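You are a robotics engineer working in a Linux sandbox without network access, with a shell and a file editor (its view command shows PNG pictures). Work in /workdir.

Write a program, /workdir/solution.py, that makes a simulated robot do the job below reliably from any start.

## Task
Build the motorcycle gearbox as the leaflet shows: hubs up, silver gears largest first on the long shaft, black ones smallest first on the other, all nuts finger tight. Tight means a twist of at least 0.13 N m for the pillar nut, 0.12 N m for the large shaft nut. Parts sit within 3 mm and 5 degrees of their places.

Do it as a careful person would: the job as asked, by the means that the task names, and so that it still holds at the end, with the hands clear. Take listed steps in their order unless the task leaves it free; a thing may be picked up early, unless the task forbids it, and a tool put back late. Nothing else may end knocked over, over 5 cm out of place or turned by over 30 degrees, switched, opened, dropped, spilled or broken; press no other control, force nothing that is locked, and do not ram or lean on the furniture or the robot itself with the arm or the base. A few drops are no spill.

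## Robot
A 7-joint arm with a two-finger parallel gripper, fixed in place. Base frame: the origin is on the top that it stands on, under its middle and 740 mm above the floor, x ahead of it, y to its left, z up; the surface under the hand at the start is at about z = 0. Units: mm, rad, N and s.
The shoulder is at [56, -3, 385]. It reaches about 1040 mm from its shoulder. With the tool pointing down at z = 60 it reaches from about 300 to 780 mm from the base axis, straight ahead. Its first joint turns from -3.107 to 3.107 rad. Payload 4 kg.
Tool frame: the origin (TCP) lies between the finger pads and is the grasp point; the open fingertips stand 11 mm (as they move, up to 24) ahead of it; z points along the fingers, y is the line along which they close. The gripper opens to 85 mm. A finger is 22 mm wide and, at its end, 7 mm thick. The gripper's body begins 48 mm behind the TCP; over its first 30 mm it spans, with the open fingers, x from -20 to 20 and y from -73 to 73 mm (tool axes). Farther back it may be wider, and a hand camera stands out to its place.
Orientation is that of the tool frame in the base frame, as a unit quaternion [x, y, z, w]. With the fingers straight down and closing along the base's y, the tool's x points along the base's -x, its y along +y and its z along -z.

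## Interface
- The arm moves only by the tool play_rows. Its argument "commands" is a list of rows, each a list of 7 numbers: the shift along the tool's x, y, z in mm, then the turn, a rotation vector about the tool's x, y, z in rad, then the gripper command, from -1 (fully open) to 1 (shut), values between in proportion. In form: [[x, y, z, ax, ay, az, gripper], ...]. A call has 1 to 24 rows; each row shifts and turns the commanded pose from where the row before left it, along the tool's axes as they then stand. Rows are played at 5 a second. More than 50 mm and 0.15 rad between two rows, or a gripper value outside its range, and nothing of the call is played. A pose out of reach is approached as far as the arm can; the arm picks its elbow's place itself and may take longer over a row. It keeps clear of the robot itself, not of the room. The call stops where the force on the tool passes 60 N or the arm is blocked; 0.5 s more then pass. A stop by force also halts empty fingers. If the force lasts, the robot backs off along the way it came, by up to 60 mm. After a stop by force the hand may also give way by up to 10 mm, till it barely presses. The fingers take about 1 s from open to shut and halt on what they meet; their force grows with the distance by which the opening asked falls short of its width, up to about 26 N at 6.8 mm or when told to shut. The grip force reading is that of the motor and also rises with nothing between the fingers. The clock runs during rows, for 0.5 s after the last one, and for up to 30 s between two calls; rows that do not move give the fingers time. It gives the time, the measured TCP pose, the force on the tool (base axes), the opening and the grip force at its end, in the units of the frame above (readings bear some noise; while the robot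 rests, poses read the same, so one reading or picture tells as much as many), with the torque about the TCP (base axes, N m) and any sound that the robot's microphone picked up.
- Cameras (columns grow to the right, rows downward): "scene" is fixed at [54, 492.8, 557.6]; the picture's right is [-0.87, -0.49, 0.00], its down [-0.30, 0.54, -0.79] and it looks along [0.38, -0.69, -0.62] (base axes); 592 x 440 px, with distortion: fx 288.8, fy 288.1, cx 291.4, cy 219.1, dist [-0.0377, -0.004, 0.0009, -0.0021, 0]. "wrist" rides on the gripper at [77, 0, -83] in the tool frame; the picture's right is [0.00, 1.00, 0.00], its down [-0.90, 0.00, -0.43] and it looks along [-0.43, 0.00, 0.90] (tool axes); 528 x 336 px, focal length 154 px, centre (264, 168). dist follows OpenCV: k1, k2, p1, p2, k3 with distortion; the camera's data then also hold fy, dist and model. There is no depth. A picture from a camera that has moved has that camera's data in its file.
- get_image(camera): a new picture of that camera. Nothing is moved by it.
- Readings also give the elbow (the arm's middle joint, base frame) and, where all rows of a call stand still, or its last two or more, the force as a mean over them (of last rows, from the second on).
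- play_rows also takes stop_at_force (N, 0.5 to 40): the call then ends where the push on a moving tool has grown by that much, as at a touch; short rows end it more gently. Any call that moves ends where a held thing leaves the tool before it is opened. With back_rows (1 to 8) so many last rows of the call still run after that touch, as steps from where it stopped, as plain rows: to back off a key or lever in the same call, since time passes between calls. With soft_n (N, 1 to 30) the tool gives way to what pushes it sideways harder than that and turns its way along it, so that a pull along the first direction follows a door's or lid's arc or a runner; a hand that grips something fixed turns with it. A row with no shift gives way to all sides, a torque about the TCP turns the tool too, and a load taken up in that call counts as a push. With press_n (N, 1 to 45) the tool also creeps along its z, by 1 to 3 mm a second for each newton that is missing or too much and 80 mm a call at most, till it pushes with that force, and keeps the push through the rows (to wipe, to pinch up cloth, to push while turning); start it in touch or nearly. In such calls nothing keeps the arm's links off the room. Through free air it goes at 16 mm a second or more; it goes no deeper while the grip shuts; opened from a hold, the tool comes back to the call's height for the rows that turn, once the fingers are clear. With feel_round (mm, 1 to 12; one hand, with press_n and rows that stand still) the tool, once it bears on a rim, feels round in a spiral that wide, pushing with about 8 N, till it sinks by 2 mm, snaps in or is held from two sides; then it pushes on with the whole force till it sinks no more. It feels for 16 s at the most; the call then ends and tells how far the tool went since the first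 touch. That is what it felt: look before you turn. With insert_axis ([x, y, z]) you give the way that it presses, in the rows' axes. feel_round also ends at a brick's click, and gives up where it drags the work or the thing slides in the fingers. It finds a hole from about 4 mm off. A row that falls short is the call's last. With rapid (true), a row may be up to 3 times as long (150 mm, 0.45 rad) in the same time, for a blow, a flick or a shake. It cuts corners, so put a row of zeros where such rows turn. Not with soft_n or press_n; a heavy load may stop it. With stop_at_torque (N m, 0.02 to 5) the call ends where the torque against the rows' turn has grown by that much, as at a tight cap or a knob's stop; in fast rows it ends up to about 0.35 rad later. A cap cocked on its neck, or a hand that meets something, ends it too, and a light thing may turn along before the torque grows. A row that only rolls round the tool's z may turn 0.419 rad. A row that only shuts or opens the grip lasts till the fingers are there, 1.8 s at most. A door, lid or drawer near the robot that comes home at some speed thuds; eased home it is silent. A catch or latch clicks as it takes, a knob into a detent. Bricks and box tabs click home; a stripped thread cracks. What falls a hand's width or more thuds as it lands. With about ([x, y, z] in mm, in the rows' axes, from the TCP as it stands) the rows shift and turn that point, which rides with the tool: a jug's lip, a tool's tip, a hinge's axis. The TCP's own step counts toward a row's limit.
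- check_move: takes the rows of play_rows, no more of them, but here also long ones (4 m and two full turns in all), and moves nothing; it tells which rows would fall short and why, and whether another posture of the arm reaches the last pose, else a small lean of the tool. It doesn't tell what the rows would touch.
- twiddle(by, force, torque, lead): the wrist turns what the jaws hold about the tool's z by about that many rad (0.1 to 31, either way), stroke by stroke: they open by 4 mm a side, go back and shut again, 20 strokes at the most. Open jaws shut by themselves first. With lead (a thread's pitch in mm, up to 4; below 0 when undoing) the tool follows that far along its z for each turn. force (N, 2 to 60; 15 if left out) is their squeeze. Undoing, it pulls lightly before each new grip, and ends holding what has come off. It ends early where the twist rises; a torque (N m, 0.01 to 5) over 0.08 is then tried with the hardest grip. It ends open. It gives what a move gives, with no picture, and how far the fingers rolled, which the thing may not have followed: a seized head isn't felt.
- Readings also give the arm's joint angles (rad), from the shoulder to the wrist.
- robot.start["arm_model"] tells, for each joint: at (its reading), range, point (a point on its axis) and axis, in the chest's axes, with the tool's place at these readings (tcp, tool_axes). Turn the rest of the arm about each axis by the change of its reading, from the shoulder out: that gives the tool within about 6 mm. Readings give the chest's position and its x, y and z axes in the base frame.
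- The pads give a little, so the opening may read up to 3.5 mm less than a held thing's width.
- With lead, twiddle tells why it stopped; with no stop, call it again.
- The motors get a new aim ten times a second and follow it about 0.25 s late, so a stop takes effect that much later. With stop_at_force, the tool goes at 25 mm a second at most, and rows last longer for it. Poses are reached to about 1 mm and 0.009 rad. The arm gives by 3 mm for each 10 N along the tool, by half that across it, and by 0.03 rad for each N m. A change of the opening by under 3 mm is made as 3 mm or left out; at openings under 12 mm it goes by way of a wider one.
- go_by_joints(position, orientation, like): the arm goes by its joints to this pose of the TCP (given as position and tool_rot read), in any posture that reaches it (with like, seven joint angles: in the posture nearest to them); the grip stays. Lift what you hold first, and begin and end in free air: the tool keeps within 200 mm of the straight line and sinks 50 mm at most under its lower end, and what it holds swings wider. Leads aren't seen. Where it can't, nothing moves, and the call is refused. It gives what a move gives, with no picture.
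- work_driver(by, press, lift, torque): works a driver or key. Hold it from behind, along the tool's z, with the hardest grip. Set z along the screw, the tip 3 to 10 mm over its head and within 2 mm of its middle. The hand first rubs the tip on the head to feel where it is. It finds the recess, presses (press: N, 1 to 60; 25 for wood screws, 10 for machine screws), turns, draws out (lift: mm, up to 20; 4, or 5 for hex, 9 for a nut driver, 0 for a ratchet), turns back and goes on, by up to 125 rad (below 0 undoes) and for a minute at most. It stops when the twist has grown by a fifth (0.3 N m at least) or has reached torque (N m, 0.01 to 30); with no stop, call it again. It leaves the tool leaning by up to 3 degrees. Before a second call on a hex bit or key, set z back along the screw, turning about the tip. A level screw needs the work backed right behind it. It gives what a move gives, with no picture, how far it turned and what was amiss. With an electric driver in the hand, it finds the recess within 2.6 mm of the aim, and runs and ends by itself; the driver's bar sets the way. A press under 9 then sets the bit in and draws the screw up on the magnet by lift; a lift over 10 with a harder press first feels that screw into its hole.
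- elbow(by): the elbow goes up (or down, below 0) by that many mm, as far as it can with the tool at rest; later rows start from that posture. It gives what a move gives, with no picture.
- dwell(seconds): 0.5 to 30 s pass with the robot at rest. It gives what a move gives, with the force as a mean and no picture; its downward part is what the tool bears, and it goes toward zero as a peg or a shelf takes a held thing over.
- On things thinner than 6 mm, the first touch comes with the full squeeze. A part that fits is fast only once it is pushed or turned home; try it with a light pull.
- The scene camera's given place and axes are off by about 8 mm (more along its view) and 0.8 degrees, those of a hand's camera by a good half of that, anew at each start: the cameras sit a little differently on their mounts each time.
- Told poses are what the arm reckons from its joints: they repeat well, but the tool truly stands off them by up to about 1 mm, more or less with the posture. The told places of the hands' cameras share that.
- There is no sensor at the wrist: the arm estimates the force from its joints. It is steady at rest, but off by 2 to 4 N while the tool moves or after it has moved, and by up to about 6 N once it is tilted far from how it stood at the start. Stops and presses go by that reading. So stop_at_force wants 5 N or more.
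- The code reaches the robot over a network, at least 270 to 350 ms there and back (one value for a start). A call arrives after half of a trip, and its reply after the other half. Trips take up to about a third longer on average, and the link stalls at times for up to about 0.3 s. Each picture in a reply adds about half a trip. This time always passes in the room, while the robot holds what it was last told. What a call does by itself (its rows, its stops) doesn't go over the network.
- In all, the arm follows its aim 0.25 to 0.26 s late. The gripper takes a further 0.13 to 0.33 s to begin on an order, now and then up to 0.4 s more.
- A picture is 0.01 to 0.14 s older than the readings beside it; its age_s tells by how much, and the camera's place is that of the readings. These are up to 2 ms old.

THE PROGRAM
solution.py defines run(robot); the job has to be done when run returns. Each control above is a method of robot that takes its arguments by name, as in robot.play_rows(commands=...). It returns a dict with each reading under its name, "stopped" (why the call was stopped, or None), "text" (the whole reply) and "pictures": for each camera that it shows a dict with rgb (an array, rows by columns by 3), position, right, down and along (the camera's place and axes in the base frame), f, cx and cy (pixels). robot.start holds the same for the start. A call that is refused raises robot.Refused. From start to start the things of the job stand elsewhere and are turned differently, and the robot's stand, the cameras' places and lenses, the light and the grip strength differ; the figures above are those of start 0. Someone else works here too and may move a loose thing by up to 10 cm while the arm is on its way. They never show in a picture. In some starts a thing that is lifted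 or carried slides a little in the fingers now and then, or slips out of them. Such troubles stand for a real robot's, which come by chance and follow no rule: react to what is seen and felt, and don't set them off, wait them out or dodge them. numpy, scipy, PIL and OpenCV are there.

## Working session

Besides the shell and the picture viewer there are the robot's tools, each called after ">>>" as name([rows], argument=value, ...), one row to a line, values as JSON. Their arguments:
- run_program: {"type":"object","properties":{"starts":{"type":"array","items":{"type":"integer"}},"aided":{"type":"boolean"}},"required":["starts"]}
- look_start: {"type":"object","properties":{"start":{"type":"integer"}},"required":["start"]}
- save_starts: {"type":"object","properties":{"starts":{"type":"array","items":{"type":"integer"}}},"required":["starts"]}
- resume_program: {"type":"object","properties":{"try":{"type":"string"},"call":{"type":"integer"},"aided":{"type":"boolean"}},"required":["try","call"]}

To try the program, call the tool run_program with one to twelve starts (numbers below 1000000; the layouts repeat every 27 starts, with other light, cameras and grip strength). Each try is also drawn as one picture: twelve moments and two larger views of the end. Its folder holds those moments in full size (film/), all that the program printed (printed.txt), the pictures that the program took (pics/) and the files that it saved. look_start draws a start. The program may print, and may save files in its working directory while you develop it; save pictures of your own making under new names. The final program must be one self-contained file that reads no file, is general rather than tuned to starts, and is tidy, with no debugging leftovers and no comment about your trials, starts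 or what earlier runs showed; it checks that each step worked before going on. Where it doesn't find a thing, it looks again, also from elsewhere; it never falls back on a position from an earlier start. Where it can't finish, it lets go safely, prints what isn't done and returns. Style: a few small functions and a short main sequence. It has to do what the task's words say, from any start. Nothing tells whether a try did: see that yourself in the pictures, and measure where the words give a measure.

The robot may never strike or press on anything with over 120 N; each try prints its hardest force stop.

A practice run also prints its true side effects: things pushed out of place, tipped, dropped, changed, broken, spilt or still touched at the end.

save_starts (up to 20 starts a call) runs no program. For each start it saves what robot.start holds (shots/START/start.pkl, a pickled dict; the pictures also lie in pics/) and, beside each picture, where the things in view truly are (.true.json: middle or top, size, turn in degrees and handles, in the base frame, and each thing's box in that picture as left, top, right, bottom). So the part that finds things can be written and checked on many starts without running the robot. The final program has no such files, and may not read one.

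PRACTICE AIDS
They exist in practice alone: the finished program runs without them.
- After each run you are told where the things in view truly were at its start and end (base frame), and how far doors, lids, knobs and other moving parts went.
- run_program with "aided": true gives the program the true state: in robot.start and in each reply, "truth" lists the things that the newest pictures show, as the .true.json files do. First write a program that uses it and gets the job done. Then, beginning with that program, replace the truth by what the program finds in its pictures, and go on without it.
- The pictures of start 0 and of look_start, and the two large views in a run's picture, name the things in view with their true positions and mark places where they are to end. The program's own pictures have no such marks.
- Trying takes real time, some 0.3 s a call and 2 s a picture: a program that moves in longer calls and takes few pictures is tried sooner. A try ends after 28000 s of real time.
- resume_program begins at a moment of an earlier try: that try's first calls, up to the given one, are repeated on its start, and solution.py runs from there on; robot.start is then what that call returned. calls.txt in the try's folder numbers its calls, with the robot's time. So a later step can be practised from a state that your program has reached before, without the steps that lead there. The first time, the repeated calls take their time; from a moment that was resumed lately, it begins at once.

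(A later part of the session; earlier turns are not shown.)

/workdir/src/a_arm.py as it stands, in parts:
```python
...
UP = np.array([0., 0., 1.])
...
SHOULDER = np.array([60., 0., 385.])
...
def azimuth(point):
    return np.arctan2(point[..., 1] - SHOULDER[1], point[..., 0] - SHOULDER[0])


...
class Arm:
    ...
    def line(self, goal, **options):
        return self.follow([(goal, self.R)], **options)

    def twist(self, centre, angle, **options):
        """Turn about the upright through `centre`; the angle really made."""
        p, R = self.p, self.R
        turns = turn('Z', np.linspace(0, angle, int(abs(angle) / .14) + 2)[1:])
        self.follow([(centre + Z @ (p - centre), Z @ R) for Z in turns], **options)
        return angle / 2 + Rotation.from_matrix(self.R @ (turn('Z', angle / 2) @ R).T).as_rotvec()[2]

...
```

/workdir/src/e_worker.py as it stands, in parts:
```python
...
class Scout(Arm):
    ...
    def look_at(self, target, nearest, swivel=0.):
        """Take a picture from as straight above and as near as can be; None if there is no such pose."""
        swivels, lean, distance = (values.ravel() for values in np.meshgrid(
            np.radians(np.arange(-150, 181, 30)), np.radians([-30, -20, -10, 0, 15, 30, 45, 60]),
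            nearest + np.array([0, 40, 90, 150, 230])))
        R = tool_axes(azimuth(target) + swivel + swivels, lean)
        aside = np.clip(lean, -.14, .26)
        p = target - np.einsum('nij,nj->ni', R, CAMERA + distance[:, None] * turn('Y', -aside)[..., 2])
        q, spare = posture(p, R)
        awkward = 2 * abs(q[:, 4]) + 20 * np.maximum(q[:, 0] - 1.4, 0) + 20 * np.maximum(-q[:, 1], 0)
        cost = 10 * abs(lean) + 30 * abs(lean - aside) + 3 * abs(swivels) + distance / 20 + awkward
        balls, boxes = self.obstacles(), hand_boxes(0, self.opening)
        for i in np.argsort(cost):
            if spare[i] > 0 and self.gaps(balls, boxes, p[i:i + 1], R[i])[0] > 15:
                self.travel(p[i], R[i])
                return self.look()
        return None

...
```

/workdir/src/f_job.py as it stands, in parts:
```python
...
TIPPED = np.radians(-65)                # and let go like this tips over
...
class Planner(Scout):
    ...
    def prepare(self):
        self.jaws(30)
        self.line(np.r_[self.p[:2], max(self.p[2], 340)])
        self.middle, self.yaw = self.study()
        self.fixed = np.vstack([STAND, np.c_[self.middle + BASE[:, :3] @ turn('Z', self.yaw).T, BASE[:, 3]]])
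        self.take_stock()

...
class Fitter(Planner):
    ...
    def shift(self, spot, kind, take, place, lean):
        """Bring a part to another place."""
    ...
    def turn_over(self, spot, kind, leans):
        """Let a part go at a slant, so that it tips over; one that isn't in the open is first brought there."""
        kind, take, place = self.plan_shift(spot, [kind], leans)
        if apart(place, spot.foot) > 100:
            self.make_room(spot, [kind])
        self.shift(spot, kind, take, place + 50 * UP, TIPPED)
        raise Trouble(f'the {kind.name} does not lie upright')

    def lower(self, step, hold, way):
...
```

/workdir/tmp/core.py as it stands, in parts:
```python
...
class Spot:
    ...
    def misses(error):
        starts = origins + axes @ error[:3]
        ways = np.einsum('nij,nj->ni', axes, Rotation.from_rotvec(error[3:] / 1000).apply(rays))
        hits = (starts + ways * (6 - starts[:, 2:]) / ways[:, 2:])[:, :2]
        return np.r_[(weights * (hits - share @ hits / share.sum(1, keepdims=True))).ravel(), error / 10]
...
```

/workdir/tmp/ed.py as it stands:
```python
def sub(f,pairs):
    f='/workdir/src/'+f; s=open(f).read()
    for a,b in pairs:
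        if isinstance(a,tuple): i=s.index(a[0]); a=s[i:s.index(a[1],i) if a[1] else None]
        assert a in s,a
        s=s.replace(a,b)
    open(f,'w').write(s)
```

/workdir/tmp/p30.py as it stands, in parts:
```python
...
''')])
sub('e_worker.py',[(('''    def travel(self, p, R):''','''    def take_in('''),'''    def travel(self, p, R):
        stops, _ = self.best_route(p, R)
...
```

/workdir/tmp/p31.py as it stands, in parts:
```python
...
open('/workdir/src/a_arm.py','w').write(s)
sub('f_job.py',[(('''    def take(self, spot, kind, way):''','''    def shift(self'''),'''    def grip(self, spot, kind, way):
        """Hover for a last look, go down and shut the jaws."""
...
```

```bash
cd /workdir; grep "robot's body" runs/02[2-7]*/log.txt | cut -c1-400; 
```

```text
runs/022_start156/log.txt:   . 71 3r {'stop_at_force': 7} p=[126.  226.8 127.4] F=[ 2.2 -1.2  1.7] Mz=-0.06 w=18.7 q3=-0.3 out of reach, approached as far as the arm can: row 2 (row 2: the arm would meet the robot's body; short by 5.0 mm and 0.0 rad)
runs/022_start156/log.txt:   . 73 2r  p=[126.2 226.3 126. ] F=[ 2.5 -2.7  1.2] Mz=-0.07 w=18.7 q3=0.7 out of reach, approached as far as the arm can: row 2 (row 2: the arm would meet the robot's body; short by 0.0 mm and 0.122 rad)
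runs/022_start156/log.txt:   . 76 2r {'stop_at_force': 7} p=[126.  226.3 125.9] F=[ 3.1 -0.2  0.6] Mz=-0.16 w=18.7 q3=0.8 out of reach, approached as far as the arm can: row 1 (row 1: the arm would meet the robot's body; short by 21.0 mm and 0.0 rad)
runs/022_start156/log.txt:   . 78 2r  p=[126.  226.4 125.7] F=[ 3.  -0.3  0.9] Mz=-0.16 w=18.7 q3=0.8 out of reach, approached as far as the arm can: row 1 (row 1: the arm would meet the robot's body; short by 0.0 mm and 0.122 rad)
runs/022_start156/log.txt:   . 83 2r  p=[125.7 226.5 100.2] F=[ 2.4 -2.4  1.2] Mz=-0.09 w=18.7 q3=0.7 out of reach, approached as far as the arm can: row 2 (row 2: the arm would meet the robot's body; short by 0.0 mm and 0.122 rad)
runs/022_start156/log.txt:   . 84 4r  p=[133.  235.6 100. ] F=[14.7 15.9 -2. ] Mz=1.32 w=18.5 q3=0.8 out of reach, approached as far as the arm can: row 4 (row 4: the arm would meet the robot's body; short by 0.0 mm and 0.07 rad)
runs/022_start156/log.txt:   . 189 2r {'stop_at_force': 12} p=[125.1 229.2 141.5] F=[1.4 1.7 2.2] Mz=-0.06 w=19.7 q3=-0.2 out of reach, approached as far as the arm can: row 1 (row 1: the arm would meet the robot's body; short by 6.0 mm and 0.0 rad) stopped in row 1: the force on the tool changed by as much as was asked; the commanded pose now lies o
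runs/024_start164/log.txt:    . 192 13r  p=[-70.5 460.7 121.3] F=[-0.3  1.1 -2.2] Mz=0.0 w=62.0 q3=-0.8 out of reach, approached as far as the arm can: row 11 (row 11: the arm would meet the robot's body; short by 3.0 mm and 0.052 rad)
runs/024_start164/log.txt:    . 199 13r  p=[-68.3 465.4 121.2] F=[-0.2  0.5 -1.6] Mz=0.03 w=62.0 q3=-0.8 out of reach, approached as far as the arm can: row 11 (row 11: the arm would meet the robot's body; short by 4.0 mm and 0.052 rad)
runs/024_start164/log.txt:    . 206 14r  p=[-66.9 471.6 120.9] F=[ 0.4  1.1 -2.4] Mz=-0.2 w=62.0 q3=-0.8 out of reach, approached as far as the arm can: row 11 (row 11: the arm would meet the robot's body; short by 3.0 mm and 0.052 rad)
runs/024_start164/log.txt:    . 213 8r  p=[-54.6 380.3  64.9] F=[4.2 2.7 0.9] Mz=0.14 w=62.0 q3=-0.9 out of reach, approached as far as the arm can: row 8 (row 8: the arm would meet the robot's body; short by 6.0 mm and 0.035 rad)
runs/025_start203/log.txt:    . 83 5r  p=[ 31.7 467.2 209.8] F=[-0.4  0.1 -1.1] Mz=0.02 w=18.8 q3=0.1 out of reach, approached as far as the arm can: row 3 (row 3: the arm would meet the robot's body; short by 4.0 mm and 0.0 rad)
runs/026_start228/log.txt:     . 73 5r  p=[-30.2 245.1 146.3] F=[ 0.8 -0.7 -2.2] Mz=-0.03 w=19.7 q3=-1.2 out of reach, approached as far as the arm can: row 2 (row 2: the arm would meet the robot's body; short by 8.0 mm and 0.017 rad)
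runs/026_start241/log.txt:    . 80 3r {'stop_at_force': 7} p=[127.  226.7 127.2] F=[ 0.5 -0.8  0.8] Mz=-0.13 w=18.3 q3=-0.0 out of reach, approached as far as the arm can: row 2 (row 2: the arm would meet the robot's body; short by 5.0 mm and 0.0 rad)
runs/026_start241/log.txt:    . 81 2r {'feel_round': 4} p=[127.3 226.9 125.7] F=[-0.1 -0.1  1.3] Mz=-0.12 w=18.3 q3=-0.0 out of reach, approached as far as the arm can: row 1, 2 (row 1: the arm would meet the robot's body; short by 0.0 mm and 0.0 rad)
runs/026_start241/log.txt:    . 82 1r {'stop_at_force': 7} p=[127.3 226.9 125.7] F=[-0.1 -0.1  1.3] Mz=-0.11 w=18.3 q3=-0.0 out of reach, approached as far as the arm can: row 1 (row 1: the arm would meet the robot's body; short by 43.0 mm and 0.0 rad)
runs/026_start241/log.txt:    . 83 2r {'feel_round': 4} p=[127.  226.8 122.6] F=[-1.1 -5.   0.5] Mz=0.01 w=18.3 q3=-1.0 out of reach, approached as far as the arm can: row 1, 2 (row 1: the arm would meet the robot's body; short by 0.0 mm and 0.0 rad)
runs/026_start241/log.txt:    . 84 1r {'stop_at_force': 7} p=[127.  226.8 122.6] F=[-1.  -5.   0.4] Mz=0.0 w=18.3 q3=-1.0 out of reach, approached as far as the arm can: row 1 (row 1: the arm would meet the robot's body; short by 40.0 mm and 0.0 rad)
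runs/026_start241/log.txt:    . 85 2r {'feel_round': 7} p=[126.9 226.3 122.6] F=[-0.6 -1.6  0.5] Mz=-0.13 w=18.3 q3=-1.8 out of reach, approached as far as the arm can: row 2 (row 2: the arm would meet the robot's body; short by 0.0 mm and 0.0 rad) the tool went since the first touch: [-0.2, 0.1, 0.0] stopped in row 2: the arm was blocked (hand on t
runs/026_start241/log.txt:    . 86 1r {'stop_at_force': 7} p=[126.9 226.3 122.6] F=[-1.  -0.9  0.3] Mz=-0.15 w=18.3 q3=-1.8 out of reach, approached as far as the arm can: row 1 (row 1: the arm would meet the robot's body; short by 40.0 mm and 0.0 rad)
runs/026_start241/log.txt:    . 87 2r {'feel_round': 7} p=[127.1 226.7 122.3] F=[ -1.1 -13.3   7.9] Mz=-0.07 w=18.3 q3=-2.0 out of reach, approached as far as the arm can: row 1, 2 (row 1: the arm would meet the robot's body; short by 0.0 mm and 0.0 rad) the tool went since the first touch: [0.1, 0.4, -0.2]
runs/026_start241/log.txt:    . 88 1r {'stop_at_force': 7} p=[127.2 226.6 122.3] F=[ 0.1 -0.6  0.1] Mz=-0.04 w=18.3 q3=-2.0 stopped in row 1: the arm was blocked (hand on the robot's body); the commanded pose is now the measured one
runs/026_start241/log.txt:    . 164 2r {'stop_at_force': 12} p=[126.4 228.3 142.3] F=[-0.2  0.4  1.3] Mz=-0.17 w=19.6 q3=-0.0 out of reach, approached as far as the arm can: row 1 (row 1: the arm would meet the robot's body; short by 4.0 mm and 0.0 rad) stopped in row 1: the force on the tool changed by as much as was asked; the commanded pose now lies o
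runs/026_start241/log.txt:    . 177 1r {'stop_at_force': 7} p=[127.5 227.  134.3] F=[ 1.2  3.8 -1.1] Mz=-0.09 w=25.2 q3=-0.1 out of reach, approached as far as the arm can: row 1 (row 1: the arm would meet the robot's body; short by 5.0 mm and 0.0 rad) stopped in row 1: the force on the tool changed by as much as was asked; the commanded pose now lies o
runs/026_start241/log.txt:    . 179 1r {'stop_at_force': 7} p=[127.9 226.7 134.2] F=[-3.6  3.4 -2. ] Mz=0.01 w=25.2 q3=-0.1 out of reach, approached as far as the arm can: row 1 (row 1: the arm would meet the robot's body; short by 5.0 mm and 0.0 rad) stopped in row 1: the force on the tool changed by as much as was asked; the commanded pose now lies o
runs/026_start241/log.txt:    . 183 2r {'stop_at_force': 12} p=[130.4 227.  142.4] F=[2.  1.7 2.1] Mz=-0.03 w=19.6 q3=-0.1 out of reach, approached as far as the arm can: row 1 (row 1: the arm would meet the robot's body; short by 4.0 mm and 0.0 rad) stopped in row 1: the force on the tool changed by as much as was asked; the commanded pose now lies o
runs/026_start241/log.txt:    . 196 1r {'stop_at_force': 7} p=[126.9 225.8 134.8] F=[ 1.5 -1.  -0.1] Mz=-0.13 w=25.2 q3=-0.1 out of reach, approached as far as the arm can: row 1 (row 1: the arm would meet the robot's body; short by 5.0 mm and 0.0 rad) stopped in row 1: the force on the tool changed by as much as was asked; the commanded pose now lies o
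runs/026_start241/log.txt:    . 202 2r {'stop_at_force': 12} p=[128.3 226.5 142.7] F=[-0.1  0.5 -1.8] Mz=0.0 w=19.6 q3=-0.1 out of reach, approached as far as the arm can: row 1 (row 1: the arm would meet the robot's body; short by 3.0 mm and 0.0 rad) stopped in row 1: the force on the tool changed by as much as was asked; the commanded pose now lies o
runs/026_start242/log.txt:   . 276 1r {'stop_at_force': 7} p=[109.  229.9  51.2] F=[ 2.3  0.1 -1.1] Mz=0.02 w=28.5 q3=0.0 out of reach, approached as far as the arm can: row 1 (row 1: the arm would meet the robot's body; short by 23.0 mm and 0.0 rad)
runs/026_start242/log.txt:  . 277 4r  p=[108.8 230.   71.6] F=[ 1.5  0.2 -2. ] Mz=-0.08 w=28.9 q3=0.0 out of reach, approached as far as the arm can: row 1 (row 1: the arm would meet the robot's body; short by 15.0 mm and 0.0 rad)
runs/026_start242/log.txt:   . 284 1r {'stop_at_force': 7} p=[110.1 232.8  65.6] F=[ 1.8  0.7 -1.8] Mz=0.0 w=28.5 q3=-0.0 out of reach, approached as far as the arm can: row 1 (row 1: the arm would meet the robot's body; short by 38.0 mm and 0.0 rad)
runs/026_start242/log.txt:  . 285 3r  p=[110.  232.7  65.6] F=[ 1.9  0.9 -1.8] Mz=0.0 w=28.5 q3=-0.0 out of reach, approached as far as the arm can: row 1 (row 1: the arm would meet the robot's body; short by 43.0 mm and 0.0 rad)
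runs/026_start242/log.txt:   . 294 1r {'stop_at_force': 7} p=[109.2 230.7  51.9] F=[ 1.4  1.2 -0.9] Mz=0.05 w=28.5 q3=0.0 out of reach, approached as far as the arm can: row 1 (row 1: the arm would meet the robot's body; short by 24.0 mm and 0.0 rad)
runs/026_start242/log.txt:  . 295 4r  p=[109.4 230.7  72.4] F=[ 2.5  1.9 -4.1] Mz=-0.12 w=28.9 q3=-0.0 out of reach, approached as far as the arm can: row 1 (row 1: the arm would meet the robot's body; short by 15.0 mm and 0.0 rad)
runs/026_start242/log.txt:   . 304 1r {'stop_at_force': 7} p=[109.1 231.   49.3] F=[ 1.  -0.1 -0.8] Mz=-0.06 w=28.5 q3=-0.0 out of reach, approached as far as the arm can: row 1 (row 1: the arm would meet the robot's body; short by 21.0 mm and 0.0 rad)
runs/026_start242/log.txt:  . 305 4r  p=[109.1 230.5  70.6] F=[ 2.2  0.3 -3.7] Mz=-0.05 w=28.9 q3=-0.0 out of reach, approached as far as the arm can: row 1 (row 1: the arm would meet the robot's body; short by 15.0 mm and 0.0 rad)
runs/026_start242/log.txt:   . 312 1r {'stop_at_force': 7} p=[110.7 233.2  64. ] F=[ 0.3  1.  -1.6] Mz=0.08 w=28.5 q3=-0.0 out of reach, approached as far as the arm can: row 1 (row 1: the arm would meet the robot's body; short by 36.0 mm and 0.0 rad)
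runs/026_start242/log.txt:  . 313 3r  p=[110.8 232.9  67.4] F=[ 0.5  0.8 -2.4] Mz=-0.06 w=28.9 q3=-0.0 out of reach, approached as far as the arm can: row 1 (row 1: the arm would meet the robot's body; short by 41.0 mm and 0.0 rad)
runs/026_start242/log.txt:   . 320 1r {'stop_at_force': 7} p=[110.7 233.   65. ] F=[ 2.5  1.6 -1.9] Mz=0.05 w=28.5 q3=-0.0 out of reach, approached as far as the arm can: row 1 (row 1: the arm would meet the robot's body; short by 38.0 mm and 0.0 rad)
runs/026_start242/log.txt:  . 321 3r  p=[110.5 232.9  66.8] F=[ 1.7  0.8 -2.2] Mz=-0.06 w=28.9 q3=-0.0 out of reach, approached as far as the arm can: row 1 (row 1: the arm would meet the robot's body; short by 42.0 mm and 0.0 rad)
runs/026_start242/log.txt:   . 330 1r {'stop_at_force': 7} p=[109.1 231.3  51.5] F=[ 2.   0.5 -0.5] Mz=-0.08 w=28.9 q3=-0.0 out of reach, approached as far as the arm can: row 1 (row 1: the arm would meet the robot's body; short by 24.0 mm and 0.0 rad)
runs/026_start242/log.txt:  . 331 4r  p=[109.2 230.5  71.2] F=[ 2.1  0.6 -2. ] Mz=-0.17 w=28.9 q3=-0.0 out of reach, approached as far as the arm can: row 1 (row 1: the arm would meet the robot's body; short by 16.0 mm and 0.0 rad)
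runs/026_start242/log.txt:   . 338 1r {'stop_at_force': 7} p=[109.4 231.8  60.4] F=[ 1.8 -0.8 -1.4] Mz=0.04 w=28.9 q3=-0.0 out of reach, approached as far as the arm can: row 1 (row 1: the arm would meet the robot's body; short by 33.0 mm and 0.0 rad)
runs/026_start242/log.txt:  . 339 3r  p=[109.5 231.9  67.3] F=[ 1.2  0.3 -1.9] Mz=-0.01 w=28.9 q3=-0.0 out of reach, approached as far as the arm can: row 1 (row 1: the arm would meet the robot's body; short by 38.0 mm and 0.0 rad)
runs/026_start242/log.txt:   . 346 1r {'stop_at_force': 7} p=[108.9 230.   47.1] F=[2.8 0.3 0. ] Mz=0.06 w=28.5 q3=0.0 out of reach, approached as far as the arm can: row 1 (row 1: the arm would meet the robot's body; short by 19.0 mm and 0.0 rad)
runs/026_start242/log.txt:  . 347 4r  p=[109.3 230.   73.7] F=[ 0.7 -0.7 -1.7] Mz=-0.18 w=28.9 q3=0.0 out of reach, approached as far as the arm can: row 1 (row 1: the arm would meet the robot's body; short by 11.0 mm and 0.0 rad)
runs/026_start242/log.txt:   . 354 1r {'stop_at_force': 7} p=[109.1 229.9  48.9] F=[ 1.   0.6 -2.2] Mz=0.02 w=28.5 q3=0.0 out of reach, approached as far as the arm can: row 1 (row 1: the arm would meet the robot's body; short by 21.0 mm and 0.0 rad)
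runs/026_start242/log.txt:  . 355 4r  p=[109.5 230.9  75.7] F=[ 1.2  1.1 -3.1] Mz=-0.06 w=28.9 q3=0.0 out of reach, approached as far as the arm can: row 1 (row 1: the arm would meet the robot's body; short by 11.0 mm and 0.0 rad)
runs/026_start242/log.txt:   . 362 1r {'stop_at_force': 7} p=[110.7 232.8  63.8] F=[ 2.   0.4 -1.8] Mz=-0.06 w=28.5 q3=-0.0 out of reach, approached as far as the arm can: row 1 (row 1: the arm would meet the robot's body; short by 36.0 mm and 0.0 rad)
runs/026_start242/log.txt:  . 363 3r  p=[110.5 232.5  68. ] F=[ 2.3  0.1 -1.9] Mz=-0.11 w=28.9 q3=-0.0 out of reach, approached as far as the arm can: row 1 (row 1: the arm would meet the robot's body; short by 40.0 mm and 0.0 rad)
runs/026_start242/log.txt:   . 370 1r {'stop_at_force': 7} p=[110.5 232.6  64.3] F=[ 2.1 -0.3 -0.6] Mz=0.02 w=28.5 q3=-0.0 out of reach, approached as far as the arm can: row 1 (row 1: the arm would meet the robot's body; short by 36.0 mm and 0.0 rad)
runs/026_start242/log.txt:  . 371 3r  p=[110.4 232.6  66.6] F=[ 2.6 -0.6 -1.4] Mz=-0.17 w=28.9 q3=-0.0 out of reach, approached as far as the arm can: row 1 (row 1: the arm would meet the robot's body; short by 41.0 mm and 0.0 rad)
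runs/026_start242/log.txt: . 372 5r  p=[110.3 232.5  66.5] F=[ 2.6 -0.6 -1.3] Mz=-0.18 w=28.9 q3=-0.0 out of reach, approached as far as the arm can: row 1 (row 1: the arm would meet the robot's body; short by 43.0 mm and 0.0 rad)
runs/027_start264/log.txt:    . 391 1r  p=[141.3 208.2 146.9] F=[ 0.2  0.  -2.2] Mz=-0.29 w=55.2 q3=0.2 out of reach, approached as far as the arm can: row 1 (row 1: the arm would meet the robot's body; short by 11.0 mm and 0.0 rad)
runs/027_start264/log.txt:    . 393 1r {'stop_at_force': 12} p=[141.1 207.8 146.4] F=[-0.4 -0.8 -2.3] Mz=-0.18 w=45.6 q3=0.1 out of reach, approached as far as the arm can: row 1 (row 1: the arm would meet the robot's body; short by 3.0 mm and 0.0 rad) stopped in row 1: the force on the tool changed by as much as was asked; the commanded pose now lies o
runs/027_start269/log.txt:   . 443 1r {'stop_at_force': 7} p=[107.8 228.3  42.8] F=[-1.6  0.5  1.1] Mz=0.04 w=28.8 q3=0.0 out of reach, approached as far as the arm can: row 1 (row 1: the arm would meet the robot's body; short by 15.0 mm and 0.0 rad)
runs/027_start269/log.txt:  . 444 4r  p=[107.6 228.9  78. ] F=[-0.5  0.4  2.6] Mz=-0.13 w=28.8 q3=0.0 out of reach, approached as far as the arm can: row 1 (row 1: the arm would meet the robot's body; short by 4.0 mm and 0.0 rad)
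runs/027_start269/log.txt:   . 463 1r {'stop_at_force': 7} p=[107.6 228.   39.3] F=[-1.4  0.   2.4] Mz=0.07 w=28.8 q3=0.0 out of reach, approached as far as the arm can: row 1 (row 1: the arm would meet the robot's body; short by 11.0 mm and 0.0 rad)
runs/027_start269/log.txt:  . 464 4r  p=[107.9 228.2  75.5] F=[-1.  -0.8  0. ] Mz=-0.07 w=28.8 q3=0.0 out of reach, approached as far as the arm can: row 2 (row 2: the arm would meet the robot's body; short by 39.0 mm and 0.0 rad)
runs/027_start269/log.txt:   . 483 1r {'stop_at_force': 7} p=[126.  226.6  49.5] F=[ 0.3 -1.1  3.5] Mz=0.08 w=28.8 q3=-0.2 out of reach, approached as far as the arm can: row 1 (row 1: the arm would meet the robot's body; short by 24.0 mm and 0.0 rad)
runs/027_start269/log.txt:  . 484 4r  p=[125.9 226.9  51.5] F=[-0.5 -0.1  2.2] Mz=0.11 w=28.8 q3=-0.2 out of reach, approached as far as the arm can: row 1 (row 1: the arm would meet the robot's body; short by 35.0 mm and 0.0 rad)
```

View /workdir/runs/030_start282/film/00_0s.png

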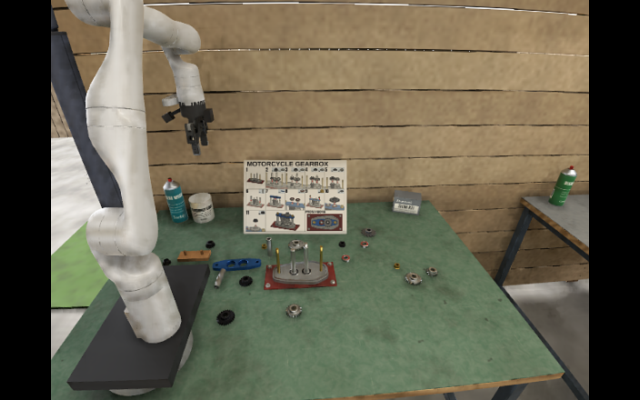

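```bash
cd /workdir/tmp; python - <<'E'
from ed import sub
sub('f_job.py',[("""        self.line(np.r_[self.p[:2], max(self.p[2], 340)])
        self.middle""","""        self.line(np.r_[self.p[:2], max(self.p[2], 340)])
        self.twist(SHOULDER, min(1.2 - azimuth(self.p), 0))     # away from the stand's mast
        self.middle"""),
("""        self.shift(spot, kind, take, place + 50 * UP, TIPPED)
""","""        self.shift(spot, kind, take, place + 50 * UP, TIPPED)
        self.misses.clear()
""")])
sub('e_worker.py',[("20 * np.maximum(q[:, 0] - 1.4, 0)","20 * np.maximum(q[:, 0] - 1.3, 0)")])
E
cd ..; tmp/build.sh
```

```text
1277 solution.py
```

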